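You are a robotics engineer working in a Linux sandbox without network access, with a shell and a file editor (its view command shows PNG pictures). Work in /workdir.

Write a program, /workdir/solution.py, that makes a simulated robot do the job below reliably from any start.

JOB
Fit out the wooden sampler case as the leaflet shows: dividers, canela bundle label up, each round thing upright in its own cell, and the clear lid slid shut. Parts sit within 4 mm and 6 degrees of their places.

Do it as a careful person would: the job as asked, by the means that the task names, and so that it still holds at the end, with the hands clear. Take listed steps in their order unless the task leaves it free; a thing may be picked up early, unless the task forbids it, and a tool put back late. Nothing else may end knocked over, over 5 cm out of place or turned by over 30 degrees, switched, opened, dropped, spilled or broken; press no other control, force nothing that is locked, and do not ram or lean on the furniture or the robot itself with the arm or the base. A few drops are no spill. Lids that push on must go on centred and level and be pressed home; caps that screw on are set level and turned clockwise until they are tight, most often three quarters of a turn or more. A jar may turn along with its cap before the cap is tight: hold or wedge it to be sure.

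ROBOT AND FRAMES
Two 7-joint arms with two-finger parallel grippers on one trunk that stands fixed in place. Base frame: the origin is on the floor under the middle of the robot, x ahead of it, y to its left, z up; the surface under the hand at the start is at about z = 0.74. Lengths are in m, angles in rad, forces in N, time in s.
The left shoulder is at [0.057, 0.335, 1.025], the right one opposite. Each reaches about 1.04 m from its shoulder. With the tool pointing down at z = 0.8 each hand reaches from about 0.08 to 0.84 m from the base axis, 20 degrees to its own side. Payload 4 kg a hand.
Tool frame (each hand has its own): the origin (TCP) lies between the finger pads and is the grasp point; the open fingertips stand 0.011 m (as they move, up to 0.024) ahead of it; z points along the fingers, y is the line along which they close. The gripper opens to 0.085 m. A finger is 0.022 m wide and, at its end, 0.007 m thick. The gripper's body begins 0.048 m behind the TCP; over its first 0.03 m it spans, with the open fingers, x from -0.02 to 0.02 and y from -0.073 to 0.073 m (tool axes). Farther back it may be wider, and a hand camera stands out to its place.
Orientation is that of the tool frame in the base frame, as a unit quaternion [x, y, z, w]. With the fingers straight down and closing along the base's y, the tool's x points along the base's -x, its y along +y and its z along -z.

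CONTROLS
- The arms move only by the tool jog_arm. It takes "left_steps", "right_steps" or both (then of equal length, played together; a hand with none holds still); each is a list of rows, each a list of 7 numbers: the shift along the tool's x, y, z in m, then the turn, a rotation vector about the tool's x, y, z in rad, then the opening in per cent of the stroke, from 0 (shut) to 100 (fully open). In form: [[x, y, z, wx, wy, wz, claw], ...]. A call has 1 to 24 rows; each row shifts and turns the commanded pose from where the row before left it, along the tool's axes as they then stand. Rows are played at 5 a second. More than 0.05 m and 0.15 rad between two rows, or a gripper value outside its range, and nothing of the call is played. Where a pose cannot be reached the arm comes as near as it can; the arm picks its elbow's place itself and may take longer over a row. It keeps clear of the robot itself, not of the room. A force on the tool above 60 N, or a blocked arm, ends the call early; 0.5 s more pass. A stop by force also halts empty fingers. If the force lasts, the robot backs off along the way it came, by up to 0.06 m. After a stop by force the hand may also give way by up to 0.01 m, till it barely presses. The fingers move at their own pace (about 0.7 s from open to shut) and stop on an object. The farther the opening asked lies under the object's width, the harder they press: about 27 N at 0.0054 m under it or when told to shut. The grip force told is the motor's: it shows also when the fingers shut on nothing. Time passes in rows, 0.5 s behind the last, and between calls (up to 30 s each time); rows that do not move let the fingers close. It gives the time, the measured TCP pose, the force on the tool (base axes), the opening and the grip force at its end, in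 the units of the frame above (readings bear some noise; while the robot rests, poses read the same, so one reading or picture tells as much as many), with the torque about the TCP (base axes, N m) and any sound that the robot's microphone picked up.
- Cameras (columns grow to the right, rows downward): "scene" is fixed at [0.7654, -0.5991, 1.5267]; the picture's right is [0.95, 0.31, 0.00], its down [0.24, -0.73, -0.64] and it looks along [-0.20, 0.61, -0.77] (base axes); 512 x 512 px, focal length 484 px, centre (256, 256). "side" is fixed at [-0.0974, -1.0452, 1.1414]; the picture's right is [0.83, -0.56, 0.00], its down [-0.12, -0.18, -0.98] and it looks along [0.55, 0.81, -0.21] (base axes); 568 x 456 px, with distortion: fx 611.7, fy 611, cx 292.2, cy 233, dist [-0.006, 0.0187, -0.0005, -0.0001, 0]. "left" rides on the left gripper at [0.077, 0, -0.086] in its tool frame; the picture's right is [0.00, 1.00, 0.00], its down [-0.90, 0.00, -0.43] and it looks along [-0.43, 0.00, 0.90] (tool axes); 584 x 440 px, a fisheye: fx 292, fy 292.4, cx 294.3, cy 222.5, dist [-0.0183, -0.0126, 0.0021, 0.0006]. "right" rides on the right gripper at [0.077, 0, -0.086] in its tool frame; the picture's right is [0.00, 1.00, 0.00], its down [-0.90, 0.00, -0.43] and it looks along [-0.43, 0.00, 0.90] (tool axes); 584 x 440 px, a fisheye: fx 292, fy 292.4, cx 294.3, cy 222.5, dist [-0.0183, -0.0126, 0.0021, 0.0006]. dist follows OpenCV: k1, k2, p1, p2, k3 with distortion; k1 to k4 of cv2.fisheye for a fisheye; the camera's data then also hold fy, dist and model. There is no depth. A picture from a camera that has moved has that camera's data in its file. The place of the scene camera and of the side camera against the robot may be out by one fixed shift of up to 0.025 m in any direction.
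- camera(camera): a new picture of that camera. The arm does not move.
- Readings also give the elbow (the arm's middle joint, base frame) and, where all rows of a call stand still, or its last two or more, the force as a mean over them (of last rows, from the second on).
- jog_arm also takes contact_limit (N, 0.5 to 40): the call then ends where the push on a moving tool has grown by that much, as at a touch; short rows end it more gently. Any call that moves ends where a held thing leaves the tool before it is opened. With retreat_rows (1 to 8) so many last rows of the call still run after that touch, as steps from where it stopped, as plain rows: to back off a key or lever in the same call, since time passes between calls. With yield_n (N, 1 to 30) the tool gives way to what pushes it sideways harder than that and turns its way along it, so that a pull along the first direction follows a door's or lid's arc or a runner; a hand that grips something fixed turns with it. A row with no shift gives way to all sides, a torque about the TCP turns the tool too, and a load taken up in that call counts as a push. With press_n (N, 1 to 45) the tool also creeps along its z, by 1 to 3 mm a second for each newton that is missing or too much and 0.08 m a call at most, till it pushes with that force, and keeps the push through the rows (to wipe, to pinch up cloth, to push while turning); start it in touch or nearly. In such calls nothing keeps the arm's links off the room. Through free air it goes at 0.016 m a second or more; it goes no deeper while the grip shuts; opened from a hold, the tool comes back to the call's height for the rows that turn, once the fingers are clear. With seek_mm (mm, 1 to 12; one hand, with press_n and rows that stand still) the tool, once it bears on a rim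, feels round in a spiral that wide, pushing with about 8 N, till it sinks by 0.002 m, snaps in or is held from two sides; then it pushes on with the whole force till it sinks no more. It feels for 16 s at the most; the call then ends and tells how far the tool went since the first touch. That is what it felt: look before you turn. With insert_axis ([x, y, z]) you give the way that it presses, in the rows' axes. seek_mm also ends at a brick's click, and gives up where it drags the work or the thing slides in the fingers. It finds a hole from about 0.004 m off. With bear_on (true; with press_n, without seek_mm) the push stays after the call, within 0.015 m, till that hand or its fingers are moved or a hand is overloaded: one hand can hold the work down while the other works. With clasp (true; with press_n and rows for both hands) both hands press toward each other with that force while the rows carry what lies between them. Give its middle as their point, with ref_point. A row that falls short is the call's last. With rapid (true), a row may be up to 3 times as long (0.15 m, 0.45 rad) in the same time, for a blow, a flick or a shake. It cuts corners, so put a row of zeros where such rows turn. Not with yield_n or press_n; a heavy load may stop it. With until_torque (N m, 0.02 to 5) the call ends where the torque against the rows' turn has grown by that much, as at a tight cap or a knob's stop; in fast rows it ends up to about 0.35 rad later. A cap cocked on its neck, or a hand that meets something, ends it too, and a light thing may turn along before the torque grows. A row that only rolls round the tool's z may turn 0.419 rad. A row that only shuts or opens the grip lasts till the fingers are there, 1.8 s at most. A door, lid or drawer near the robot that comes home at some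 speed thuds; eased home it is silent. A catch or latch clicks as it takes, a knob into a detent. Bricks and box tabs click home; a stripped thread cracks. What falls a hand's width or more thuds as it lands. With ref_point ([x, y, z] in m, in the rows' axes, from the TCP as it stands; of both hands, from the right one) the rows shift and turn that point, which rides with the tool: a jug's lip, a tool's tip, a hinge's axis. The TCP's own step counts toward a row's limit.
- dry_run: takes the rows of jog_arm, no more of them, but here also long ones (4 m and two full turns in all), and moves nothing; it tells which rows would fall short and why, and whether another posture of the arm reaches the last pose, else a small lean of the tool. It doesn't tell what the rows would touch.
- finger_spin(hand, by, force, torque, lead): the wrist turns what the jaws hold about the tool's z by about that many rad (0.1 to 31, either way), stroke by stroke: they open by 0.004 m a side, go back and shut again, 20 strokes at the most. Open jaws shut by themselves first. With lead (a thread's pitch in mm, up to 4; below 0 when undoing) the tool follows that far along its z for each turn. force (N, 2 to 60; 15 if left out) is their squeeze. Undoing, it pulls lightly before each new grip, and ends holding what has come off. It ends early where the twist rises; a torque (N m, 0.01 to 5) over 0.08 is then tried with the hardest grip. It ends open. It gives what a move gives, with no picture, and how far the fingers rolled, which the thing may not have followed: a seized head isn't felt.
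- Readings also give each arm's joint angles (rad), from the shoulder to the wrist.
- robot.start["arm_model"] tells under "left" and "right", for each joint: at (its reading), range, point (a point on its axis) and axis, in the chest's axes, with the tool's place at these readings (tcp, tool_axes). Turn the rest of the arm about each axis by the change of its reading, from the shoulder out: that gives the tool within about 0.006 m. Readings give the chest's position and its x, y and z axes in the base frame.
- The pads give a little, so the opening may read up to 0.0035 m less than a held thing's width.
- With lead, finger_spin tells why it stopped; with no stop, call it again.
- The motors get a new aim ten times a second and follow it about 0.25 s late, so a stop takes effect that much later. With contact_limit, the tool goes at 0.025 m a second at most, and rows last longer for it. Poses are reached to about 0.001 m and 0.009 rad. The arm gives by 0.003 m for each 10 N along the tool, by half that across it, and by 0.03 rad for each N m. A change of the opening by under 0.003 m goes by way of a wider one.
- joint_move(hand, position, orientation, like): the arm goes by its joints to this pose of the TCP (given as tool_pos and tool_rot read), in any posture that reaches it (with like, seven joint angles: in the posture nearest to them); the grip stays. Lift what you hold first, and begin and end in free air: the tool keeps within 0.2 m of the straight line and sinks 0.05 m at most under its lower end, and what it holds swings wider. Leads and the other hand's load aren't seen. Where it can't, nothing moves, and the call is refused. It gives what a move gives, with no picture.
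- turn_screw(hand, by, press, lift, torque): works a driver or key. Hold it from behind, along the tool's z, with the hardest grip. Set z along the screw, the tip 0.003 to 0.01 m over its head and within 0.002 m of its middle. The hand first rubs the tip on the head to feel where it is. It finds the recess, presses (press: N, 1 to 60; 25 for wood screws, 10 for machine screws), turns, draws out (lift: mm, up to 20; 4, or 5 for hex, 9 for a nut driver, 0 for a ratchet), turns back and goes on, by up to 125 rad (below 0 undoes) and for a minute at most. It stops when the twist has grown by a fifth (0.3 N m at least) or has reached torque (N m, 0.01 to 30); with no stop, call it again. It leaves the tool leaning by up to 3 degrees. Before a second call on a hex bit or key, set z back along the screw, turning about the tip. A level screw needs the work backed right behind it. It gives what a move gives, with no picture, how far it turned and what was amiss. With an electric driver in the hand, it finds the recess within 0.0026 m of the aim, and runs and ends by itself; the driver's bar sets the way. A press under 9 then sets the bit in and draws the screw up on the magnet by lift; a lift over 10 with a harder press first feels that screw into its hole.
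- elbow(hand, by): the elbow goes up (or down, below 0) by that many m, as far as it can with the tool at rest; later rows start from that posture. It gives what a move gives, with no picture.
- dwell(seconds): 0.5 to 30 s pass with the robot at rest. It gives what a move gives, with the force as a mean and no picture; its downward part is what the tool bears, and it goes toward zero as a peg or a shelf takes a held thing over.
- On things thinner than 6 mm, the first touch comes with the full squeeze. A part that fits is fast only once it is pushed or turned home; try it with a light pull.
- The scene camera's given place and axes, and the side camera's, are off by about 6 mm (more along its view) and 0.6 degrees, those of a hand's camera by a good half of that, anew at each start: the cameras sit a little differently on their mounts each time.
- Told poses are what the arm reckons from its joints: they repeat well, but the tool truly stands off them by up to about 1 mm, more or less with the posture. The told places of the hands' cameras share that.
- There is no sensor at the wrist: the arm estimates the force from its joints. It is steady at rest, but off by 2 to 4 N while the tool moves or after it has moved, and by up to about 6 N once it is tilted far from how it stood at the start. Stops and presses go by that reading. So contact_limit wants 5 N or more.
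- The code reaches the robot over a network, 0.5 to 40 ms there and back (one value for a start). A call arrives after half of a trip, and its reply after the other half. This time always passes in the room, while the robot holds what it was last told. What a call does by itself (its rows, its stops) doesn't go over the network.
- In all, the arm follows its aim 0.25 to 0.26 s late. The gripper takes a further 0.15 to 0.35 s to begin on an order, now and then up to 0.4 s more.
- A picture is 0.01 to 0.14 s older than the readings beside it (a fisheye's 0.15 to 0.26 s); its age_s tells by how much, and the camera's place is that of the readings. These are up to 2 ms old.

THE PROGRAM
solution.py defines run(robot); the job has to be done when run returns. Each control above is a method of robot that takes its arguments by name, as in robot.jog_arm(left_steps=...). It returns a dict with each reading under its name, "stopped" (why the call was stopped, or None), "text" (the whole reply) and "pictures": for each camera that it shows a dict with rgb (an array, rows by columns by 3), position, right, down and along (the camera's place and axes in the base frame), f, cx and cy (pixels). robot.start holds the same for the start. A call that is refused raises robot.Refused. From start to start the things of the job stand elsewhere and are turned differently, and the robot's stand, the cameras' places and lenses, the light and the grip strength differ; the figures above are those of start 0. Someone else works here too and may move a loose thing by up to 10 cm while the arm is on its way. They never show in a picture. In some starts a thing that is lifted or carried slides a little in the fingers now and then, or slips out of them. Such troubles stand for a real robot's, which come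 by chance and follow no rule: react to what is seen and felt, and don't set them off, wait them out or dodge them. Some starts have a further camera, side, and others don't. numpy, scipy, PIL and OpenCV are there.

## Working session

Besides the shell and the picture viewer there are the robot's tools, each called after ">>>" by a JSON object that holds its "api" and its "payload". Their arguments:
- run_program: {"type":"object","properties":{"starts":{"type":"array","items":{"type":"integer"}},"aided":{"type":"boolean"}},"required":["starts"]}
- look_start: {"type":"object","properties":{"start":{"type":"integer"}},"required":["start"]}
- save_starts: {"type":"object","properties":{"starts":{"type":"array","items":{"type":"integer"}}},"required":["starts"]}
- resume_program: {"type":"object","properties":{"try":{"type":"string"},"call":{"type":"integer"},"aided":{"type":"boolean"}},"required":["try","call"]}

Start 0 reads:
t: 0.0
left_tool_pos: [0.4683, 0.2756, 1.0679]
left_tool_rot: [-0.001, 1.0, 0.0, 0.0]
left_ft_force: [0.0, 0.0, 0.0]
left_moment: [0.0, 0.0, 0.0]
left_opening: 0.0851
left_grip_force: 0.1
left_joint angles: [-0.552, 0.403, -1.009, 1.478, 0.34, 1.447, 2.677]
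left_elbow: [0.1922, 0.4211, 1.4138]
right_tool_pos: [0.452, -0.085, 1.0641]
right_tool_rot: [-0.001, 1.0, 0.0, 0.0]
right_ft_force: [0.0, 0.0, 0.0]
right_moment: [0.0, 0.0, 0.0]
right_opening: 0.0851
right_grip_force: 0.0
right_joint angles: [0.354, 0.386, -0.309, 1.337, 0.115, 1.435, 2.485]
right_elbow: [0.209, -0.2809, 1.4148]
chest position: [-0.0001, 0.0002, 1.0249]
chest axes: [[1.0, 0.0004, 0.0], [-0.0004, 1.0, 0.0], [0.0, 0.0, 1.0]]
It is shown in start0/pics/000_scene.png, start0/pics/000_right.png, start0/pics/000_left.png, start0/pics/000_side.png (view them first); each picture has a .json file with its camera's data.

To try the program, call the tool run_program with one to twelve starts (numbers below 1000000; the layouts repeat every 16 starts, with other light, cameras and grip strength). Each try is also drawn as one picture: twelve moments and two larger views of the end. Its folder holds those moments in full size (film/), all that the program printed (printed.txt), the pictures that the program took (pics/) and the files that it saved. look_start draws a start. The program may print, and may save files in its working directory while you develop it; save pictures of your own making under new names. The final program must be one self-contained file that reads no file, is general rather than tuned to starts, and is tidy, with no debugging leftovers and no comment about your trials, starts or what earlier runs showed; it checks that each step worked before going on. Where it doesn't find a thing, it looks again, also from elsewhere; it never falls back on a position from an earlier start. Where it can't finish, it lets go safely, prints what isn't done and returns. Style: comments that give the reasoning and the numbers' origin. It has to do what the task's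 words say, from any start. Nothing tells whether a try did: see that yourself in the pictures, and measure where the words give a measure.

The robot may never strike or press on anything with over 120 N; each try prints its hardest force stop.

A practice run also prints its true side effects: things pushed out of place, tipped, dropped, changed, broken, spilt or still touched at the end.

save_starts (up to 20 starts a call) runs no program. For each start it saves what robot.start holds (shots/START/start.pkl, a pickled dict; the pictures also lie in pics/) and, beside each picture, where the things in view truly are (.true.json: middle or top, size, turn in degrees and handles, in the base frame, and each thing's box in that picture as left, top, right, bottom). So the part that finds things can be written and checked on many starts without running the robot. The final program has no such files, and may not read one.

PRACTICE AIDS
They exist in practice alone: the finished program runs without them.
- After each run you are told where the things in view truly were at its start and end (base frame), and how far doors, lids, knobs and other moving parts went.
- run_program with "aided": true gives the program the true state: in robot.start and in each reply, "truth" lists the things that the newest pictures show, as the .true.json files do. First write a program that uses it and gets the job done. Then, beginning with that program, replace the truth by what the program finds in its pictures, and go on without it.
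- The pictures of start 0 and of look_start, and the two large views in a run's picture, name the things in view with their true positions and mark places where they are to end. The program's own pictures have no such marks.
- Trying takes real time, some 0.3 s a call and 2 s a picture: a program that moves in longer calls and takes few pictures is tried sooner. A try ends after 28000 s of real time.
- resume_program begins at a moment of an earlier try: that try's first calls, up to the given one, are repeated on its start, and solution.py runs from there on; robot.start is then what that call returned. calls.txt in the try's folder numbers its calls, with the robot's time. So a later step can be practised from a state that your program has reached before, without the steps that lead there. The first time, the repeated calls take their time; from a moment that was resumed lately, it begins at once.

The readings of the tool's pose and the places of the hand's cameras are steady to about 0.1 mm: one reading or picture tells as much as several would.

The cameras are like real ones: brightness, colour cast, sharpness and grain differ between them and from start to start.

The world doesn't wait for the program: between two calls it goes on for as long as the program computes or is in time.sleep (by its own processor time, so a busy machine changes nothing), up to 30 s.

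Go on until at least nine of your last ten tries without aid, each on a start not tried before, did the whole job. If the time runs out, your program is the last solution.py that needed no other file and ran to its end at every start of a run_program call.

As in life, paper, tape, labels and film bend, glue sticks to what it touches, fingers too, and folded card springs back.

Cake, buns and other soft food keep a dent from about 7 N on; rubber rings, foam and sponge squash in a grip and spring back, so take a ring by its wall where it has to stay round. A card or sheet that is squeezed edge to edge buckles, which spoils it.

```bash
cd /workdir; ls -laR . | head -50; cat start0/pics/*.json; nproc; free -g; python3 -c "import cv2, numpy, scipy; print(cv2.__version__, numpy.__version__, scipy.__version__)"
```

```text
.:
total 16
drwxr-xr-x  4 agent agent 4096 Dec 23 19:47 .
drwxr-xr-x 22 root  root  4096 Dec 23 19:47 ..
drwxr-xr-x  2 agent agent 4096 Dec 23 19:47 pics
drwxr-xr-x  3 agent agent 4096 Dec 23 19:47 start0

./pics:
total 8
drwxr-xr-x 2 agent agent 4096 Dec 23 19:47 .
drwxr-xr-x 4 agent agent 4096 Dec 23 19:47 ..

./start0:
total 12
drwxr-xr-x 3 agent agent 4096 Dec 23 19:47 .
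drwxr-xr-x 4 agent agent 4096 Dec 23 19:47 ..
drwxr-xr-x 2 agent agent 4096 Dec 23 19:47 pics

./start0/pics:
total 1372
drwxr-xr-x 2 agent agent   4096 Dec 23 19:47 .
drwxr-xr-x 3 agent agent   4096 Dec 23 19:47 ..
-rw-r--r-- 1 agent agent    271 Jan  1  1970 000_left.json
-rw-r--r-- 1 agent agent 335277 Jan  1  1970 000_left.png
-rw-r--r-- 1 agent agent    274 Jan  1  1970 000_right.json
-rw-r--r-- 1 agent agent 374536 Jan  1  1970 000_right.png
-rw-r--r-- 1 agent agent    197 Jan  1  1970 000_scene.json
-rw-r--r-- 1 agent agent 348046 Jan  1  1970 000_scene.png
-rw-r--r-- 1 agent agent    278 Jan  1  1970 000_side.json
-rw-r--r-- 1 agent agent 317992 Jan  1  1970 000_side.png
{"position": [0.3917, 0.2752, 1.1538], "right": [-0.0026, 1.0, -0.0013], "down": [0.9023, 0.0029, 0.4311], "along": [0.4311, -0.0, -0.9023], "f": 292.0, "cx": 294.3, "cy": 222.5, "fy": 292.4, "dist": [-0.0183, -0.0126, 0.0021, 0.0006], "model": "fisheye", "age_s": 0.249}{"position": [0.3758, -0.0849, 1.1502], "right": [-0.0028, 1.0, -0.0001], "down": [0.9021, 0.0026, 0.4315], "along": [0.4315, 0.0012, -0.9021], "f": 292.0, "cx": 294.3, "cy": 222.5, "fy": 292.4, "dist": [-0.0183, -0.0126, 0.0021, 0.0006], "model": "fisheye", "age_s": 0.214}{"position": [0.7654, -0.5991, 1.5267], "right": [0.9512, 0.3085, 0.0], "down": [0.2362, -0.7285, -0.643], "along": [-0.1984, 0.6117, -0.7658], "f": 484.2, "cx": 256.0, "cy": 256.0, "age_s": 0.018}{"position": [-0.0974, -1.0452, 1.1414], "right": [0.8293, -0.5587, 0.0], "down": [-0.1187, -0.1762, -0.9772], "along": [0.546, 0.8104, -0.2125], "f": 611.7, "cx": 292.2, "cy": 233.0, "fy": 611.0, "dist": [-0.006, 0.0187, -0.0005, -0.0001, 0], "model": "radial", "age_s": 0.045}2
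               total        used        free      shared  buff/cache   available
Mem:               3           0           3           0           0           3
Swap:              0           0           0
4.12.0 2.3.5 1.16.1
```

View /workdir/start0/pics/000_scene.png

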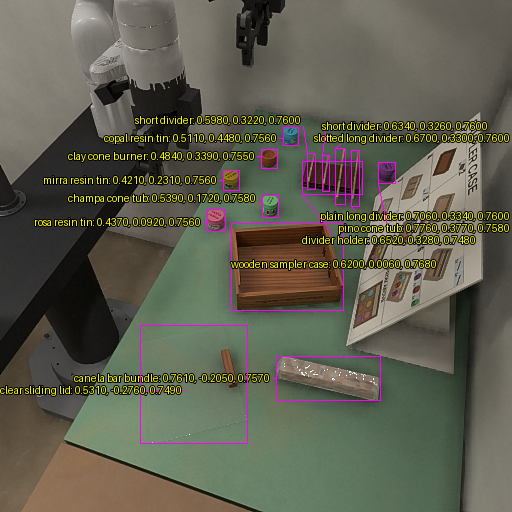

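View /workdir/start0/pics/000_right.png

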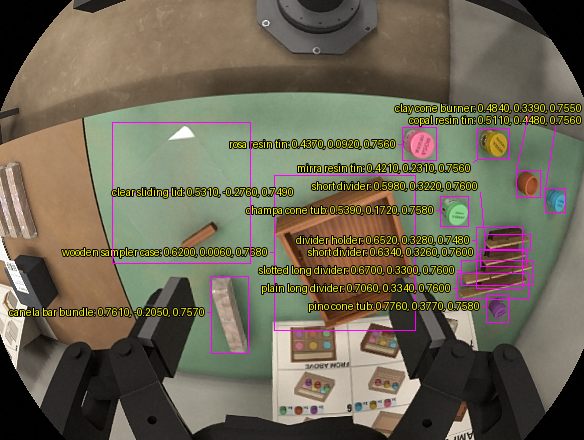

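View /workdir/start0/pics/000_left.png

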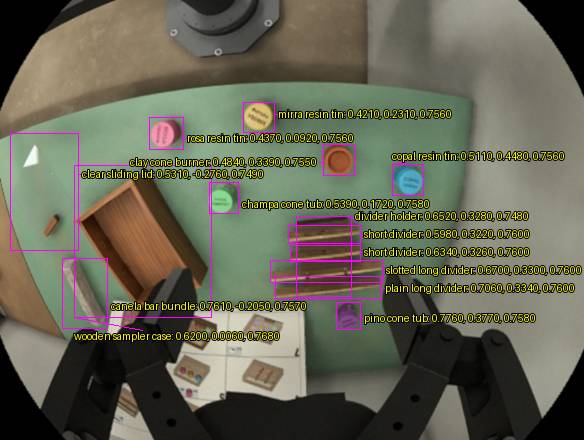

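View /workdir/start0/pics/000_side.png

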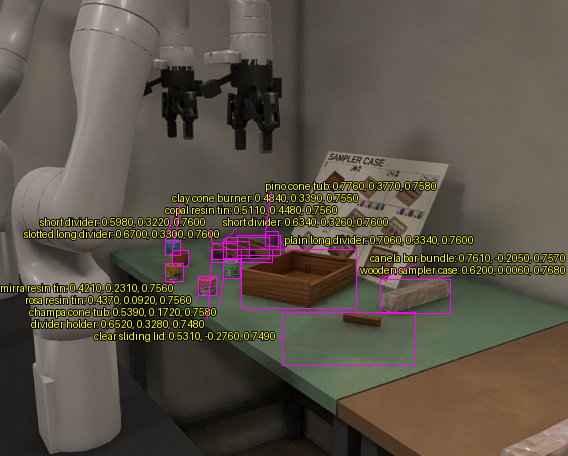

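>>> {"api": "save_starts", "payload": {"starts": [0,1,2,3,4,5,6,7,8,9,10,11,12,13,14,15]}}

```text
shots/0: start.pkl, pics/000_scene.true.json, pics/000_right.true.json, pics/000_left.true.json, pics/000_side.true.json
shots/1: start.pkl, pics/000_scene.true.json, pics/000_right.true.json, pics/000_left.true.json, pics/000_side.true.json
shots/2: start.pkl, pics/000_scene.true.json, pics/000_right.true.json, pics/000_left.true.json, pics/000_side.true.json
shots/3: start.pkl, pics/000_scene.true.json, pics/000_right.true.json, pics/000_left.true.json, pics/000_side.true.json
shots/4: start.pkl, pics/000_scene.true.json, pics/000_right.true.json, pics/000_left.true.json, pics/000_side.true.json
shots/5: start.pkl, pics/000_scene.true.json, pics/000_right.true.json, pics/000_left.true.json, pics/000_side.true.json
shots/6: start.pkl, pics/000_scene.true.json, pics/000_right.true.json, pics/000_left.true.json, pics/000_side.true.json
shots/7: start.pkl, pics/000_scene.true.json, pics/000_right.true.json, pics/000_left.true.json, pics/000_side.true.json
shots/8: start.pkl, pics/000_scene.true.json, pics/000_right.true.json, pics/000_left.true.json, pics/000_side.true.json
shots/9: start.pkl, pics/000_scene.true.json, pics/000_right.true.json, pics/000_left.true.json, pics/000_side.true.json
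shots/10: start.pkl, pics/000_scene.true.json, pics/000_right.true.json, pics/000_left.true.json, pics/000_side.true.json
shots/11: start.pkl, pics/000_scene.true.json, pics/000_right.true.json, pics/000_left.true.json, pics/000_side.true.json
shots/12: start.pkl, pics/000_scene.true.json, pics/000_right.true.json, pics/000_left.true.json, pics/000_side.true.json
shots/13: start.pkl, pics/000_scene.true.json, pics/000_right.true.json, pics/000_left.true.json, pics/000_side.true.json
shots/14: start.pkl, pics/000_scene.true.json, pics/000_right.true.json, pics/000_left.true.json, pics/000_side.true.json
shots/15: start.pkl, pics/000_scene.true.json, pics/000_right.true.json, pics/000_left.true.json, pics/000_side.true.json
```

```bash
cd /workdir; ls -R shots/0; cat shots/0/pics/000_scene.true.json; echo; python3 -c "
import pickle
d=pickle.load(open('shots/0/start.pkl','rb'))
for k,v in d.items():
    if k=='pictures':
        for c,p in v.items(): print(c,{a:(b if a!='rgb' else b.shape) for a,b in p.items()})
    else: print(k,repr(v))
"
```

```text
shots/0:
pics
start.pkl

shots/0/pics:
000_left.json
000_left.png
000_left.true.json
000_right.json
000_right.png
000_right.true.json
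000_scene.json
000_scene.png
000_scene.true.json
000_side.json
000_side.png
000_side.true.json
{"time_s": 0.0, "things": [{"name": "wooden sampler case", "centre": [0.62, 0.006, 0.768], "size": [0.204, 0.168, 0.056], "yaw": 24.0, "tilt": 0, "foot_top_z": [0.74, 0.796], "box": [231, 223, 343, 310]}, {"name": "plain long divider", "centre": [0.706, 0.334, 0.76], "size": [0.185, 0.004, 0.024], "yaw": -83.0, "tilt": 0, "foot_top_z": [0.748, 0.772], "box": [351, 150, 359, 206]}, {"name": "slotted long divider", "centre": [0.67, 0.33, 0.76], "size": [0.185, 0.004, 0.024], "yaw": -83.0, "tilt": 0, "foot_top_z": [0.748, 0.772], "box": [335, 148, 345, 204]}, {"name": "short divider", "centre": [0.634, 0.326, 0.76], "size": [0.109, 0.004, 0.024], "yaw": -83.0, "tilt": 0, "foot_top_z": [0.748, 0.772], "box": [322, 155, 329, 191]}, {"name": "short divider", "centre": [0.598, 0.322, 0.76], "size": [0.109, 0.004, 0.024], "yaw": -83.0, "tilt": 0, "foot_top_z": [0.748, 0.772], "box": [307, 153, 315, 189]}, {"name": "copal resin tin", "centre": [0.511, 0.448, 0.756], "size": [0.038, 0.038, 0.033], "yaw": 83.0, "tilt": 0, "foot_top_z": [0.74, 0.773], "box": [283, 127, 298, 145]}, {"name": "mirra resin tin", "centre": [0.421, 0.231, 0.756], "size": [0.038, 0.038, 0.033], "yaw": -120.0, "tilt": 0, "foot_top_z": [0.74, 0.773], "box": [223, 170, 239, 190]}, {"name": "rosa resin tin", "centre": [0.437, 0.092, 0.756], "size": [0.038, 0.038, 0.033], "yaw": -15.0, "tilt": 0, "foot_top_z": [0.74, 0.773], "box": [207, 209, 225, 231]}, {"name": "champa cone tub", "centre": [0.539, 0.172, 0.758], "size": [0.036, 0.036, 0.037], "yaw": -95.0, "tilt": 0, "foot_top_z": [0.74, 0.777], "box": [262, 195, 278, 217]}, {"name": "clay cone burner", "centre": [0.484, 0.339, 0.755], "size": [0.04, 0.04, 0.03], "yaw":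 93.0, "tilt": 0, "foot_top_z": [0.74, 0.77], "box": [261, 149, 277, 168]}, {"name": "pino cone tub", "centre": [0.776, 0.377, 0.758], "size": [0.036, 0.036, 0.037], "yaw": 115.0, "tilt": 0, "foot_top_z": [0.74, 0.777], "box": [378, 162, 395, 183]}, {"name": "canela bar bundle", "centre": [0.761, -0.205, 0.757], "size": [0.029, 0.175, 0.034], "yaw": -86.0, "tilt": 0, "foot_top_z": [0.74, 0.774], "box": [276, 356, 380, 400]}, {"name": "clear sliding lid", "centre": [0.531, -0.276, 0.749], "size": [0.192, 0.158, 0.018], "yaw": 123.0, "tilt": 0, "foot_top_z": [0.74, 0.758], "box": [140, 325, 247, 443]}, {"name": "divider holder", "centre": [0.652, 0.328, 0.748], "size": [0.08, 0.14, 0.017], "yaw": -83.0, "tilt": 0, "foot_top_z": [0.74, 0.757], "box": [302, 161, 362, 194]}]}
stopped None
text 't: 0.0\nleft_tool_pos: [0.4683, 0.2756, 1.0679]\nleft_tool_rot: [-0.001, 1.0, 0.0, 0.0]\nleft_ft_force: [0.0, 0.0, 0.0]\nleft_moment: [0.0, 0.0, 0.0]\nleft_opening: 0.0851\nleft_grip_force: 0.1\nleft_joint angles: [-0.552, 0.403, -1.009, 1.478, 0.34, 1.447, 2.677]\nleft_elbow: [0.1922, 0.4211, 1.4138]\nright_tool_pos: [0.452, -0.085, 1.0641]\nright_tool_rot: [-0.001, 1.0, 0.0, 0.0]\nright_ft_force: [0.0, 0.0, 0.0]\nright_moment: [0.0, 0.0, 0.0]\nright_opening: 0.0851\nright_grip_force: 0.0\nright_joint angles: [0.354, 0.386, -0.309, 1.337, 0.115, 1.435, 2.485]\nright_elbow: [0.209, -0.2809, 1.4148]\nchest position: [-0.0001, 0.0002, 1.0249]\nchest axes: [[1.0, 0.0004, 0.0], [-0.0004, 1.0, 0.0], [0.0, 0.0, 1.0]]'
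t 0.0
left_tool_pos [0.4683, 0.2756, 1.0679]
left_tool_rot [-0.001, 1.0, 0.0, 0.0]
left_ft_force [0.0, 0.0, 0.0]
left_moment [0.0, 0.0, 0.0]
left_opening 0.0851
left_grip_force 0.1
left_joint angles [-0.552, 0.403, -1.009, 1.478, 0.34, 1.447, 2.677]
left_elbow [0.1922, 0.4211, 1.4138]
right_tool_pos [0.452, -0.085, 1.0641]
right_tool_rot [-0.001, 1.0, 0.0, 0.0]
right_ft_force [0.0, 0.0, 0.0]
right_moment [0.0, 0.0, 0.0]
right_opening 0.0851
right_grip_force 0.0
right_joint angles [0.354, 0.386, -0.309, 1.337, 0.115, 1.435, 2.485]
right_elbow [0.209, -0.2809, 1.4148]
chest position [-0.0001, 0.0002, 1.0249]
chest axes [[1.0, 0.0004, 0.0], [-0.0004, 1.0, 0.0], [0.0, 0.0, 1.0]]
scene {'position': array([ 0.7654, -0.5991,  1.5267]), 'right': array([0.9512, 0.3085, 0.    ]), 'down': array([ 0.2362, -0.7285, -0.643 ]), 'along': array([-0.1984,  0.6117, -0.7658]), 'f': 484.2, 'cx': 256.0, 'cy': 256.0, 'age_s': 0.018, 'rgb': (512, 512, 3)}
right {'position': array([ 0.3758, -0.0849,  1.1502]), 'right': array([-2.8e-03,  1.0e+00, -1.0e-04]), 'down': array([0.9021, 0.0026, 0.4315]), 'along': array([ 0.4315,  0.0012, -0.9021]), 'f': 292.0, 'cx': 294.3, 'cy': 222.5, 'fy': 292.4, 'dist': array([-0.0183, -0.0126,  0.0021,  0.0006]), 'model': 'fisheye', 'age_s': 0.214, 'rgb': (440, 584, 3)}
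left {'position': array([0.3917, 0.2752, 1.1538]), 'right': array([-0.0026,  1.    , -0.0013]), 'down': array([0.9023, 0.0029, 0.4311]), 'along': array([ 0.4311, -0.    , -0.9023]), 'f': 292.0, 'cx': 294.3, 'cy': 222.5, 'fy': 292.4, 'dist': array([-0.0183, -0.0126,  0.0021,  0.0006]), 'model': 'fisheye', 'age_s': 0.249, 'rgb': (440, 584, 3)}
side {'position': array([-0.0974, -1.0452,  1.1414]), 'right': array([ 0.8293, -0.5587,  0.    ]), 'down': array([-0.1187, -0.1762, -0.9772]), 'along': array([ 0.546 ,  0.8104, -0.2125]), 'f': 611.7, 'cx': 292.2, 'cy': 233.0, 'fy': 611.0, 'dist': array([-0.006 ,  0.0187, -0.0005, -0.0001,  0.    ]), 'model': 'radial', 'age_s': 0.045, 'rgb': (456, 568, 3)}
arm_model {'left': {'at': [-0.55065, 0.40317, -1.0088, 1.47794, 0.34034, 1.4474, 2.67786], 'range': [[-3.05433, 3.05433], [-2.19911, 2.19911], [-3.05433, 3.05433], [0.03491, 2.53073], [-3.05433, 3.05433], [-2.04204, 2.04204], [-3.05433, 3.05433]], 'point': [[0.06, 0.33, -0.1284], [0.0572, 0.3346, 0.0], [0.1242, 0.3832, 0.1935], [0.1921, 0.4209, 0.3891], [0.3747, 0.323, 0.3656], [0.4686, 0.2758, 0.3526], [0.4685, 0.2756, 0.1851]], 'axis': [[0.0, 0.0, -1.0], [-0.5233, 0.8522, 0.0], [0.3344, 0.2053, 0.9198], [0.3843, 0.8614, -0.332], [0.8878, -0.4435, -0.123], [0.4468, 0.8946, -0.0008], [-0.0003, -0.0008, -1.0]], 'slides': [False, False, False, False, False, False, False], 'tcp': [0.4685, 0.2754, 0.0431], 'tool_axes': [[-1.0, -0.0006, 0.0003], [-0.0006, 1.0, -0.0008], [-0.0003, -0.0008, -1.0]]}, 'right': {'at': [0.35378, 0.38642, -0.3091, 1.33727, 0.11589, 1.43501, 2.48552], 'range': [[-3.05433, 3.05433], [-2.19911, 2.19911], [-3.05433, 3.05433], [0.03491, 2.53073], [-3.05433, 3.05433], [-2.04204, 2.04204], [-3.05433, 3.05433]], 'point': [[0.06, -0.33, -0.1284], [0.0619, -0.335, 0.0],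 [0.1385, -0.3135, 0.1949], [0.2091, -0.281, 0.3905], [0.3688, -0.1498, 0.3631], [0.4518, -0.0855, 0.3488], [0.4517, -0.0853, 0.1813]], 'axis': [[0.0, 0.0, 1.0], [-0.3465, 0.938, 0.0], [-0.3536, -0.1306, -0.9262], [-0.5944, 0.7959, 0.1147], [-0.7845, -0.6053, 0.135], [-0.6109, 0.7917, 0.0001], [-0.0002, -0.0003, 1.0]], 'slides': [False, False, False, False, False, False, False], 'tcp': [0.4517, -0.0853, 0.0393], 'tool_axes': [[-1.0, -0.001, -0.0002], [-0.001, 1.0, 0.0003], [0.0002, 0.0003, -1.0]]}}
```

```bash
cd /workdir; python3 -c "
import json,pickle,glob
for s in range(16):
    d=pickle.load(open(f'shots/{s}/start.pkl','rb'))
    print('START',s, d['left_tool_pos'],d['right_tool_pos'],d['chest position'], list(d['pictures']), d['pictures']['scene']['position'], d['pictures']['scene']['f'],d['pictures']['left']['f'])
    seen={}
    for c in ['scene','left','right','side']:
        for t in json.load(open(f'shots/{s}/pics/000_{c}.true.json'))['things']:
            seen[(t['name'],tuple(t['centre']))]=t
    for t in seen.values():
        print('   ',t['name'],t['centre'],t['size'],t['yaw'], {k:v for k,v in t.items() if k not in ('name','centre','size','yaw','box','tilt','foot_top_z')})
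"
python3 -c "
from PIL import Image
for c in ['scene','right','left']:
  ims=[Image.open(f'/workdir/shots/{s}/pics/000_{c}.png') for s in range(16)]
  w,h=ims[0].size
  for k in range(2):
    M=Image.new('RGB',(w*4,h*2))
    for i,im in enumerate(ims[k*8:k*8+8]): M.paste(im,((i%4)*w,(i//4)*h))
    M.save(f'/tmp/m_{c}{k}.png')
"
```

```text
START 0 [0.4683, 0.2756, 1.0679] [0.452, -0.085, 1.0641] [-0.0001, 0.0002, 1.0249] ['scene', 'right', 'left', 'side'] [ 0.7654 -0.5991  1.5267] 484.2 292.0
    wooden sampler case [0.62, 0.006, 0.768] [0.204, 0.168, 0.056] 24.0 {}
    plain long divider [0.706, 0.334, 0.76] [0.185, 0.004, 0.024] -83.0 {}
    slotted long divider [0.67, 0.33, 0.76] [0.185, 0.004, 0.024] -83.0 {}
    short divider [0.634, 0.326, 0.76] [0.109, 0.004, 0.024] -83.0 {}
    short divider [0.598, 0.322, 0.76] [0.109, 0.004, 0.024] -83.0 {}
    copal resin tin [0.511, 0.448, 0.756] [0.038, 0.038, 0.033] 83.0 {}
    mirra resin tin [0.421, 0.231, 0.756] [0.038, 0.038, 0.033] -120.0 {}
    rosa resin tin [0.437, 0.092, 0.756] [0.038, 0.038, 0.033] -15.0 {}
    champa cone tub [0.539, 0.172, 0.758] [0.036, 0.036, 0.037] -95.0 {}
    clay cone burner [0.484, 0.339, 0.755] [0.04, 0.04, 0.03] 93.0 {}
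    pino cone tub [0.776, 0.377, 0.758] [0.036, 0.036, 0.037] 115.0 {}
    canela bar bundle [0.761, -0.205, 0.757] [0.029, 0.175, 0.034] -86.0 {}
    clear sliding lid [0.531, -0.276, 0.749] [0.192, 0.158, 0.018] 123.0 {}
    divider holder [0.652, 0.328, 0.748] [0.08, 0.14, 0.017] -83.0 {}
START 1 [0.4948, 0.4454, 1.0965] [0.3756, -0.0195, 1.0914] [-0.0, 0.0001, 1.0248] ['scene', 'right', 'left', 'side'] [ 0.206  -0.5871  1.361 ] 491.1 292.0
    wooden sampler case [0.519, 0.108, 0.768] [0.204, 0.168, 0.056] -64.0 {}
    plain long divider [0.666, 0.402, 0.76] [0.185, 0.004, 0.024] -87.0 {}
    slotted long divider [0.63, 0.4, 0.76] [0.185, 0.004, 0.024] -87.0 {}
    short divider [0.594, 0.399, 0.76] [0.109, 0.004, 0.024] -87.0 {}
    short divider [0.558, 0.397, 0.76] [0.109, 0.004, 0.024] -87.0 {}
    copal resin tin [0.579, 0.293, 0.756] [0.038, 0.038, 0.033] -24.0 {}
    mirra resin tin [0.523, 0.536, 0.756] [0.038, 0.038, 0.033] -109.0 {}
    rosa resin tin [0.448, 0.518, 0.756] [0.038, 0.038, 0.033] 62.0 {}
    champa cone tub [0.712, 0.18, 0.758] [0.036, 0.036, 0.037] 152.0 {}
    clay cone burner [0.469, 0.353, 0.755] [0.04, 0.04, 0.03] -76.0 {}
    pino cone tub [0.451, 0.452, 0.758] [0.036, 0.036, 0.037] 173.0 {}
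    canela bar bundle [0.68, -0.171, 0.757] [0.029, 0.175, 0.034] -68.0 {}
    clear sliding lid [0.492, -0.161, 0.749] [0.192, 0.158, 0.018] -92.0 {}
    divider holder [0.612, 0.399, 0.748] [0.08, 0.14, 0.017] -87.0 {}
START 2 [0.5349, 0.4133, 1.0317] [0.4555, -0.0604, 1.0221] [0.0, -0.0, 1.0246] ['scene', 'right', 'left', 'side'] [ 0.8202 -0.498   1.649 ] 463.9 292.0
    wooden sampler case [0.678, 0.021, 0.768] [0.204, 0.168, 0.056] -92.0 {}
    plain long divider [0.661, 0.25, 0.76] [0.185, 0.004, 0.024] -69.0 {}
    slotted long divider [0.627, 0.237, 0.76] [0.185, 0.004, 0.024] -69.0 {}
    short divider [0.593, 0.224, 0.76] [0.109, 0.004, 0.024] -69.0 {}
    short divider [0.56, 0.211, 0.76] [0.109, 0.004, 0.024] -69.0 {}
    copal resin tin [0.576, 0.417, 0.756] [0.038, 0.038, 0.033] -32.0 {}
    mirra resin tin [0.469, 0.344, 0.756] [0.038, 0.038, 0.033] 23.0 {}
    rosa resin tin [0.461, 0.032, 0.756] [0.038, 0.038, 0.033] 15.0 {}
    champa cone tub [0.484, 0.141, 0.758] [0.036, 0.036, 0.037] -29.0 {}
    clay cone burner [0.484, 0.253, 0.755] [0.04, 0.04, 0.03] 1.0 {}
    pino cone tub [0.546, 0.063, 0.758] [0.036, 0.036, 0.037] 75.0 {}
    canela bar bundle [0.763, -0.294, 0.757] [0.029, 0.175, 0.034] 118.0 {}
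    clear sliding lid [0.492, -0.206, 0.749] [0.192, 0.158, 0.018] -179.0 {}
    divider holder [0.61, 0.231, 0.748] [0.08, 0.14, 0.017] -69.0 {}
START 3 [0.4503, 0.3684, 1.0417] [0.5356, -0.0939, 0.9967] [-0.0, -0.0001, 1.0249] ['scene', 'right', 'left', 'side'] [ 0.5755 -0.876   1.7443] 703.4 292.0
    wooden sampler case [0.559, 0.012, 0.768] [0.204, 0.168, 0.056] -94.0 {}
    plain long divider [0.581, 0.311, 0.76] [0.185, 0.004, 0.024] -79.0 {}
    slotted long divider [0.546, 0.304, 0.76] [0.185, 0.004, 0.024] -79.0 {}
    short divider [0.51, 0.297, 0.76] [0.109, 0.004, 0.024] -79.0 {}
    short divider [0.475, 0.291, 0.76] [0.109, 0.004, 0.024] -79.0 {}
    copal resin tin [0.357, 0.209, 0.756] [0.038, 0.038, 0.033] 117.0 {}
    mirra resin tin [0.421, 0.119, 0.756] [0.038, 0.038, 0.033] 14.0 {}
    rosa resin tin [0.366, 0.456, 0.756] [0.038, 0.038, 0.033] 43.0 {}
    champa cone tub [0.472, 0.196, 0.758] [0.036, 0.036, 0.037] 32.0 {}
    clay cone burner [0.374, 0.373, 0.755] [0.04, 0.04, 0.03] 104.0 {}
    pino cone tub [0.396, -0.106, 0.758] [0.036, 0.036, 0.037] 157.0 {}
    canela bar bundle [0.631, -0.226, 0.757] [0.029, 0.175, 0.034] 177.0 {}
    clear sliding lid [0.443, -0.259, 0.749] [0.192, 0.158, 0.018] -78.0 {}
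    leaflet [0.768, 0.01, 0.873] [0.42, 0.193, 0.265] -90.0 {}
    divider holder [0.528, 0.301, 0.748] [0.08, 0.14, 0.017] -79.0 {}
START 4 [0.5179, 0.4027, 1.0776] [0.3752, -0.0302, 1.0856] [0.0003, -0.0, 1.0248] ['scene', 'right', 'left', 'side'] [ 0.2536 -0.6249  1.3418] 584.9 292.0
    wooden sampler case [0.444, 0.056, 0.768] [0.204, 0.168, 0.056] 179.0 {}
    plain long divider [0.66, 0.353, 0.76] [0.185, 0.004, 0.024] -75.0 {}
    slotted long divider [0.625, 0.343, 0.76] [0.185, 0.004, 0.024] -75.0 {}
    short divider [0.591, 0.334, 0.76] [0.109, 0.004, 0.024] -75.0 {}
    short divider [0.556, 0.324, 0.76] [0.109, 0.004, 0.024] -75.0 {}
    copal resin tin [0.429, 0.254, 0.756] [0.038, 0.038, 0.033] 50.0 {}
    mirra resin tin [0.527, 0.188, 0.756] [0.038, 0.038, 0.033] 89.0 {}
    rosa resin tin [0.64, 0.147, 0.756] [0.038, 0.038, 0.033] -106.0 {}
    champa cone tub [0.664, 0.072, 0.758] [0.036, 0.036, 0.037] -123.0 {}
    clay cone burner [0.495, 0.446, 0.755] [0.04, 0.04, 0.03] 1.0 {}
    pino cone tub [0.391, 0.426, 0.758] [0.036, 0.036, 0.037] -161.0 {}
    canela bar bundle [0.62, -0.131, 0.757] [0.029, 0.175, 0.034] -12.0 {}
    clear sliding lid [0.442, -0.185, 0.749] [0.192, 0.158, 0.018] 81.0 {}
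    divider holder [0.608, 0.339, 0.748] [0.08, 0.14, 0.017] -75.0 {}
START 5 [0.4759, 0.2616, 1.0585] [0.4517, -0.085, 1.0426] [-0.0001, 0.0002, 1.0247] ['scene', 'right', 'left', 'side'] [ 0.7492 -0.5108  1.6173] 466.6 292.0
    wooden sampler case [0.56, -0.024, 0.768] [0.204, 0.168, 0.056] -95.0 {}
    plain long divider [0.598, 0.299, 0.76] [0.185, 0.004, 0.024] -84.0 {}
    slotted long divider [0.562, 0.295, 0.76] [0.185, 0.004, 0.024] -84.0 {}
    short divider [0.526, 0.291, 0.76] [0.109, 0.004, 0.024] -84.0 {}
    short divider [0.49, 0.288, 0.76] [0.109, 0.004, 0.024] -84.0 {}
    copal resin tin [0.393, 0.234, 0.756] [0.038, 0.038, 0.033] 37.0 {}
    mirra resin tin [0.507, 0.141, 0.756] [0.038, 0.038, 0.033] -139.0 {}
    rosa resin tin [0.423, -0.021, 0.756] [0.038, 0.038, 0.033] 84.0 {}
    champa cone tub [0.347, 0.018, 0.758] [0.036, 0.036, 0.037] 3.0 {}
    clay cone burner [0.598, 0.442, 0.755] [0.04, 0.04, 0.03] 121.0 {}
    pino cone tub [0.382, 0.108, 0.758] [0.036, 0.036, 0.037] 160.0 {}
    canela bar bundle [0.704, -0.278, 0.757] [0.029, 0.175, 0.034] 105.0 {}
    clear sliding lid [0.403, -0.303, 0.749] [0.192, 0.158, 0.018] 41.0 {}
    divider holder [0.544, 0.293, 0.748] [0.08, 0.14, 0.017] -84.0 {}
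    leaflet [0.784, 0.013, 0.873] [0.42, 0.193, 0.265] -90.0 {}
START 6 [0.4643, 0.2822, 1.0332] [0.5005, -0.2103, 1.0216] [0.0, -0.0, 1.0247] ['scene', 'right', 'left', 'side'] [ 0.8501 -0.4918  1.6494] 463.2 292.0
    wooden sampler case [0.72, -0.024, 0.768] [0.204, 0.168, 0.056] -94.0 {}
    plain long divider [0.722, 0.254, 0.76] [0.185, 0.004, 0.024] -92.0 {}
    slotted long divider [0.686, 0.255, 0.76] [0.185, 0.004, 0.024] -92.0 {}
    short divider [0.65, 0.256, 0.76] [0.109, 0.004, 0.024] -92.0 {}
    short divider [0.614, 0.257, 0.76] [0.109, 0.004, 0.024] -92.0 {}
    copal resin tin [0.549, -0.036, 0.756] [0.038, 0.038, 0.033] 174.0 {}
    mirra resin tin [0.5, 0.264, 0.756] [0.038, 0.038, 0.033] 63.0 {}
    rosa resin tin [0.513, 0.197, 0.756] [0.038, 0.038, 0.033] 1.0 {}
    champa cone tub [0.867, 0.286, 0.758] [0.036, 0.036, 0.037] -158.0 {}
    clay cone burner [0.617, 0.149, 0.755] [0.04, 0.04, 0.03] 77.0 {}
    pino cone tub [0.546, 0.037, 0.758] [0.036, 0.036, 0.037] -123.0 {}
    canela bar bundle [0.758, -0.331, 0.757] [0.029, 0.175, 0.034] -33.0 {}
    clear sliding lid [0.557, -0.26, 0.749] [0.192, 0.158, 0.018] -169.0 {}
    divider holder [0.668, 0.255, 0.748] [0.08, 0.14, 0.017] -92.0 {}
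START 7 [0.4864, 0.2426, 1.0063] [0.4446, -0.1167, 1.0469] [-0.0001, 0.0001, 1.0248] ['scene', 'right', 'left', 'side'] [ 0.6647 -1.0157  1.6416] 703.4 292.0
    wooden sampler case [0.545, 0.013, 0.768] [0.204, 0.168, 0.056] -90.0 {}
    plain long divider [0.552, 0.307, 0.76] [0.185, 0.004, 0.024] -84.0 {}
    slotted long divider [0.516, 0.303, 0.76] [0.185, 0.004, 0.024] -84.0 {}
    short divider [0.48, 0.299, 0.76] [0.109, 0.004, 0.024] -84.0 {}
    short divider [0.445, 0.295, 0.76] [0.109, 0.004, 0.024] -84.0 {}
    copal resin tin [0.362, -0.132, 0.756] [0.038, 0.038, 0.033] -39.0 {}
    mirra resin tin [0.602, 0.194, 0.756] [0.038, 0.038, 0.033] 81.0 {}
    rosa resin tin [0.4, 0.059, 0.756] [0.038, 0.038, 0.033] 62.0 {}
    champa cone tub [0.527, 0.162, 0.758] [0.036, 0.036, 0.037] 95.0 {}
    clay cone burner [0.395, 0.128, 0.755] [0.04, 0.04, 0.03] -72.0 {}
    pino cone tub [0.327, 0.186, 0.758] [0.036, 0.036, 0.037] 129.0 {}
    canela bar bundle [0.512, -0.146, 0.757] [0.029, 0.175, 0.034] -86.0 {}
    clear sliding lid [0.517, -0.338, 0.749] [0.192, 0.158, 0.018] 178.0 {}
    divider holder [0.498, 0.301, 0.748] [0.08, 0.14, 0.017] -84.0 {}
    leaflet [0.784, 0.013, 0.873] [0.42, 0.193, 0.265] -90.0 {}
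START 8 [0.4694, 0.2738, 1.0565] [0.3732, -0.0462, 1.0499] [-0.0002, -0.0001, 1.0249] ['scene', 'right', 'left', 'side'] [ 0.2011 -0.6676  1.3924] 475.8 292.0
    wooden sampler case [0.661, 0.054, 0.768] [0.204, 0.168, 0.056] -14.0 {}
    plain long divider [0.731, 0.345, 0.76] [0.185, 0.004, 0.024] -84.0 {}
    slotted long divider [0.695, 0.341, 0.76] [0.185, 0.004, 0.024] -84.0 {}
    short divider [0.659, 0.338, 0.76] [0.109, 0.004, 0.024] -84.0 {}
    short divider [0.624, 0.334, 0.76] [0.109, 0.004, 0.024] -84.0 {}
    copal resin tin [0.532, 0.299, 0.756] [0.038, 0.038, 0.033] 63.0 {}
    mirra resin tin [0.493, 0.196, 0.756] [0.038, 0.038, 0.033] 141.0 {}
    rosa resin tin [0.636, 0.5, 0.756] [0.038, 0.038, 0.033] 150.0 {}
    champa cone tub [0.471, 0.076, 0.758] [0.036, 0.036, 0.037] 88.0 {}
    clay cone burner [0.563, 0.23, 0.755] [0.04, 0.04, 0.03] 118.0 {}
    pino cone tub [0.739, 0.198, 0.758] [0.036, 0.036, 0.037] 0.0 {}
    canela bar bundle [0.796, -0.247, 0.757] [0.029, 0.175, 0.034] -177.0 {}
    clear sliding lid [0.596, -0.23, 0.749] [0.192, 0.158, 0.018] 131.0 {}
    divider holder [0.677, 0.34, 0.748] [0.08, 0.14, 0.017] -84.0 {}
START 9 [0.421, 0.3436, 1.0755] [0.3749, -0.032, 1.0766] [-0.0, 0.0, 1.0249] ['scene', 'right', 'left', 'side'] [ 0.0676 -0.6451  1.3865] 588.9 292.0
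    wooden sampler case [0.593, 0.042, 0.768] [0.204, 0.168, 0.056] -100.0 {}
    plain long divider [0.666, 0.302, 0.76] [0.185, 0.004, 0.024] -102.0 {}
    slotted long divider [0.631, 0.309, 0.76] [0.185, 0.004, 0.024] -102.0 {}
    short divider [0.596, 0.317, 0.76] [0.109, 0.004, 0.024] -102.0 {}
    short divider [0.561, 0.324, 0.76] [0.109, 0.004, 0.024] -102.0 {}
    copal resin tin [0.517, 0.484, 0.756] [0.038, 0.038, 0.033] -166.0 {}
    mirra resin tin [0.479, 0.217, 0.756] [0.038, 0.038, 0.033] -107.0 {}
    rosa resin tin [0.436, 0.126, 0.756] [0.038, 0.038, 0.033] -94.0 {}
    champa cone tub [0.462, 0.358, 0.758] [0.036, 0.036, 0.037] -9.0 {}
    clay cone burner [0.609, 0.443, 0.755] [0.04, 0.04, 0.03] 77.0 {}
    pino cone tub [0.415, 0.013, 0.758] [0.036, 0.036, 0.037] 172.0 {}
    canela bar bundle [0.677, -0.314, 0.757] [0.029, 0.175, 0.034] 67.0 {}
    clear sliding lid [0.474, -0.217, 0.749] [0.192, 0.158, 0.018] -99.0 {}
    divider holder [0.613, 0.313, 0.748] [0.08, 0.14, 0.017] -102.0 {}
START 10 [0.4858, 0.3428, 0.9992] [0.5383, -0.0756, 1.012] [-0.0001, -0.0001, 1.0248] ['scene', 'right', 'left', 'side'] [ 0.0348 -0.299   1.5595] 610.3 292.0
    wooden sampler case [0.635, 0.075, 0.768] [0.204, 0.168, 0.056] -178.0 {}
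    plain long divider [0.732, 0.348, 0.76] [0.185, 0.004, 0.024] -91.0 {}
    slotted long divider [0.696, 0.349, 0.76] [0.185, 0.004, 0.024] -91.0 {}
    short divider [0.66, 0.349, 0.76] [0.109, 0.004, 0.024] -91.0 {}
    short divider [0.624, 0.35, 0.76] [0.109, 0.004, 0.024] -91.0 {}
    copal resin tin [0.474, 0.229, 0.756] [0.038, 0.038, 0.033] -40.0 {}
    mirra resin tin [0.593, 0.22, 0.756] [0.038, 0.038, 0.033] 106.0 {}
    rosa resin tin [0.442, 0.402, 0.756] [0.038, 0.038, 0.033] -142.0 {}
    champa cone tub [0.722, 0.515, 0.758] [0.036, 0.036, 0.037] 128.0 {}
    clay cone burner [0.474, 0.564, 0.755] [0.04, 0.04, 0.03] 56.0 {}
    pino cone tub [0.552, 0.466, 0.758] [0.036, 0.036, 0.037] -88.0 {}
    canela bar bundle [0.694, -0.153, 0.757] [0.029, 0.175, 0.034] -17.0 {}
    clear sliding lid [0.504, -0.156, 0.749] [0.192, 0.158, 0.018] -92.0 {}
    divider holder [0.678, 0.349, 0.748] [0.08, 0.14, 0.017] -91.0 {}
    leaflet [0.884, 0.113, 0.873] [0.42, 0.193, 0.265] -90.0 {}
START 11 [0.4683, 0.2746, 1.0144] [0.4563, -0.053, 1.0068] [0.0, -0.0002, 1.0249] ['scene', 'right', 'left', 'side'] [ 0.0046 -1.3055  1.8779] 703.4 292.0
    wooden sampler case [0.661, 0.042, 0.768] [0.204, 0.168, 0.056] -180.0 {}
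    plain long divider [0.721, 0.266, 0.76] [0.185, 0.004, 0.024] -104.0 {}
    slotted long divider [0.686, 0.275, 0.76] [0.185, 0.004, 0.024] -104.0 {}
    short divider [0.651, 0.284, 0.76] [0.109, 0.004, 0.024] -104.0 {}
    short divider [0.616, 0.293, 0.76] [0.109, 0.004, 0.024] -104.0 {}
    copal resin tin [0.451, 0.424, 0.756] [0.038, 0.038, 0.033] 127.0 {}
    mirra resin tin [0.424, 0.262, 0.756] [0.038, 0.038, 0.033] -127.0 {}
    rosa resin tin [0.568, 0.469, 0.756] [0.038, 0.038, 0.033] 96.0 {}
    champa cone tub [0.467, -0.003, 0.758] [0.036, 0.036, 0.037] 85.0 {}
    clay cone burner [0.423, 0.34, 0.755] [0.04, 0.04, 0.03] 8.0 {}
    pino cone tub [0.536, 0.198, 0.758] [0.036, 0.036, 0.037] -76.0 {}
    canela bar bundle [0.7, -0.32, 0.757] [0.029, 0.175, 0.034] 157.0 {}
    clear sliding lid [0.492, -0.227, 0.749] [0.192, 0.158, 0.018] 88.0 {}
    divider holder [0.669, 0.279, 0.748] [0.08, 0.14, 0.017] -104.0 {}
START 12 [0.4776, 0.2591, 1.0433] [0.4397, -0.1346, 1.0844] [-0.0, -0.0, 1.0248] ['scene', 'right', 'left', 'side'] [ 0.1738 -0.7222  1.3606] 527.2 292.0
    wooden sampler case [0.613, -0.014, 0.768] [0.204, 0.168, 0.056] 93.0 {}
    plain long divider [0.643, 0.303, 0.76] [0.185, 0.004, 0.024] -89.0 {}
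    slotted long divider [0.607, 0.302, 0.76] [0.185, 0.004, 0.024] -89.0 {}
    short divider [0.571, 0.302, 0.76] [0.109, 0.004, 0.024] -89.0 {}
    short divider [0.535, 0.302, 0.76] [0.109, 0.004, 0.024] -89.0 {}
    copal resin tin [0.435, 0.315, 0.756] [0.038, 0.038, 0.033] -47.0 {}
    mirra resin tin [0.523, 0.405, 0.756] [0.038, 0.038, 0.033] 116.0 {}
    rosa resin tin [0.423, -0.008, 0.756] [0.038, 0.038, 0.033] -33.0 {}
    champa cone tub [0.606, 0.158, 0.758] [0.036, 0.036, 0.037] -71.0 {}
    clay cone burner [0.499, 0.188, 0.755] [0.04, 0.04, 0.03] 15.0 {}
    pino cone tub [0.357, 0.107, 0.758] [0.036, 0.036, 0.037] -45.0 {}
    canela bar bundle [0.653, -0.304, 0.757] [0.029, 0.175, 0.034] -17.0 {}
    clear sliding lid [0.481, -0.32, 0.749] [0.192, 0.158, 0.018] -70.0 {}
    divider holder [0.589, 0.302, 0.748] [0.08, 0.14, 0.017] -89.0 {}
START 13 [0.4557, 0.2962, 1.0326] [0.4465, -0.1098, 1.0616] [0.0001, -0.0003, 1.0247] ['scene', 'right', 'left', 'side'] [ 0.1373 -0.9365  1.5897] 703.4 292.0
    wooden sampler case [0.651, 0.054, 0.768] [0.204, 0.168, 0.056] -89.0 {}
    plain long divider [0.803, 0.288, 0.76] [0.185, 0.004, 0.024] -112.0 {}
    slotted long divider [0.77, 0.301, 0.76] [0.185, 0.004, 0.024] -112.0 {}
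    short divider [0.736, 0.315, 0.76] [0.109, 0.004, 0.024] -112.0 {}
    short divider [0.703, 0.328, 0.76] [0.109, 0.004, 0.024] -112.0 {}
    copal resin tin [0.499, 0.48, 0.756] [0.038, 0.038, 0.033] 139.0 {}
    mirra resin tin [0.575, 0.234, 0.756] [0.038, 0.038, 0.033] 140.0 {}
    rosa resin tin [0.434, -0.007, 0.756] [0.038, 0.038, 0.033] 87.0 {}
    champa cone tub [0.431, 0.114, 0.758] [0.036, 0.036, 0.037] -20.0 {}
    clay cone burner [0.569, 0.365, 0.755] [0.04, 0.04, 0.03] -5.0 {}
    pino cone tub [0.468, 0.052, 0.758] [0.036, 0.036, 0.037] 83.0 {}
    canela bar bundle [0.675, -0.317, 0.757] [0.029, 0.175, 0.034] 10.0 {}
    clear sliding lid [0.48, -0.174, 0.749] [0.192, 0.158, 0.018] -7.0 {}
    divider holder [0.753, 0.308, 0.748] [0.08, 0.14, 0.017] -112.0 {}
START 14 [0.4396, 0.3194, 1.0632] [0.5142, -0.1745, 1.0262] [-0.0001, 0.0001, 1.0248] ['scene', 'right', 'left', 'side'] [ 0.6906 -0.3756  1.6259] 493.2 292.0
    wooden sampler case [0.564, 0.063, 0.768] [0.204, 0.168, 0.056] -179.0 {}
    plain long divider [0.631, 0.255, 0.76] [0.185, 0.004, 0.024] -111.0 {}
    slotted long divider [0.597, 0.268, 0.76] [0.185, 0.004, 0.024] -111.0 {}
    short divider [0.564, 0.28, 0.76] [0.109, 0.004, 0.024] -111.0 {}
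    short divider [0.53, 0.293, 0.76] [0.109, 0.004, 0.024] -111.0 {}
    copal resin tin [0.454, 0.208, 0.756] [0.038, 0.038, 0.033] -129.0 {}
    mirra resin tin [0.415, 0.078, 0.756] [0.038, 0.038, 0.033] 79.0 {}
    rosa resin tin [0.426, 0.296, 0.756] [0.038, 0.038, 0.033] -50.0 {}
    champa cone tub [0.336, 0.356, 0.758] [0.036, 0.036, 0.037] -168.0 {}
    clay cone burner [0.355, 0.12, 0.755] [0.04, 0.04, 0.03] -179.0 {}
    pino cone tub [0.494, -0.079, 0.758] [0.036, 0.036, 0.037] -130.0 {}
    canela bar bundle [0.584, -0.232, 0.757] [0.029, 0.175, 0.034] 173.0 {}
    clear sliding lid [0.405, -0.236, 0.749] [0.192, 0.158, 0.018] 179.0 {}
    divider holder [0.58, 0.274, 0.748] [0.08, 0.14, 0.017] -111.0 {}
    leaflet [0.784, 0.013, 0.873] [0.42, 0.193, 0.265] -90.0 {}
START 15 [0.5004, 0.3776, 1.0959] [0.3761, -0.0005, 1.0759] [0.0001, -0.0, 1.0248] ['scene', 'right', 'left', 'side'] [ 0.0917 -0.6275  1.4233] 610.3 292.0
    wooden sampler case [0.658, 0.079, 0.768] [0.204, 0.168, 0.056] 74.0 {}
    plain long divider [0.711, 0.305, 0.76] [0.185, 0.004, 0.024] -105.0 {}
    slotted long divider [0.677, 0.315, 0.76] [0.185, 0.004, 0.024] -105.0 {}
    short divider [0.642, 0.324, 0.76] [0.109, 0.004, 0.024] -105.0 {}
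    short divider [0.607, 0.334, 0.76] [0.109, 0.004, 0.024] -105.0 {}
    copal resin tin [0.448, -0.039, 0.756] [0.038, 0.038, 0.033] -128.0 {}
    mirra resin tin [0.536, 0.41, 0.756] [0.038, 0.038, 0.033] -56.0 {}
    rosa resin tin [0.501, 0.331, 0.756] [0.038, 0.038, 0.033] -175.0 {}
    champa cone tub [0.514, 0.233, 0.758] [0.036, 0.036, 0.037] -2.0 {}
    clay cone burner [0.461, 0.483, 0.755] [0.04, 0.04, 0.03] -99.0 {}
    pino cone tub [0.508, 0.072, 0.758] [0.036, 0.036, 0.037] 100.0 {}
    canela bar bundle [0.708, -0.155, 0.757] [0.029, 0.175, 0.034] 178.0 {}
    clear sliding lid [0.523, -0.27, 0.749] [0.192, 0.158, 0.018] -37.0 {}
    divider holder [0.659, 0.319, 0.748] [0.08, 0.14, 0.017] -105.0 {}
```

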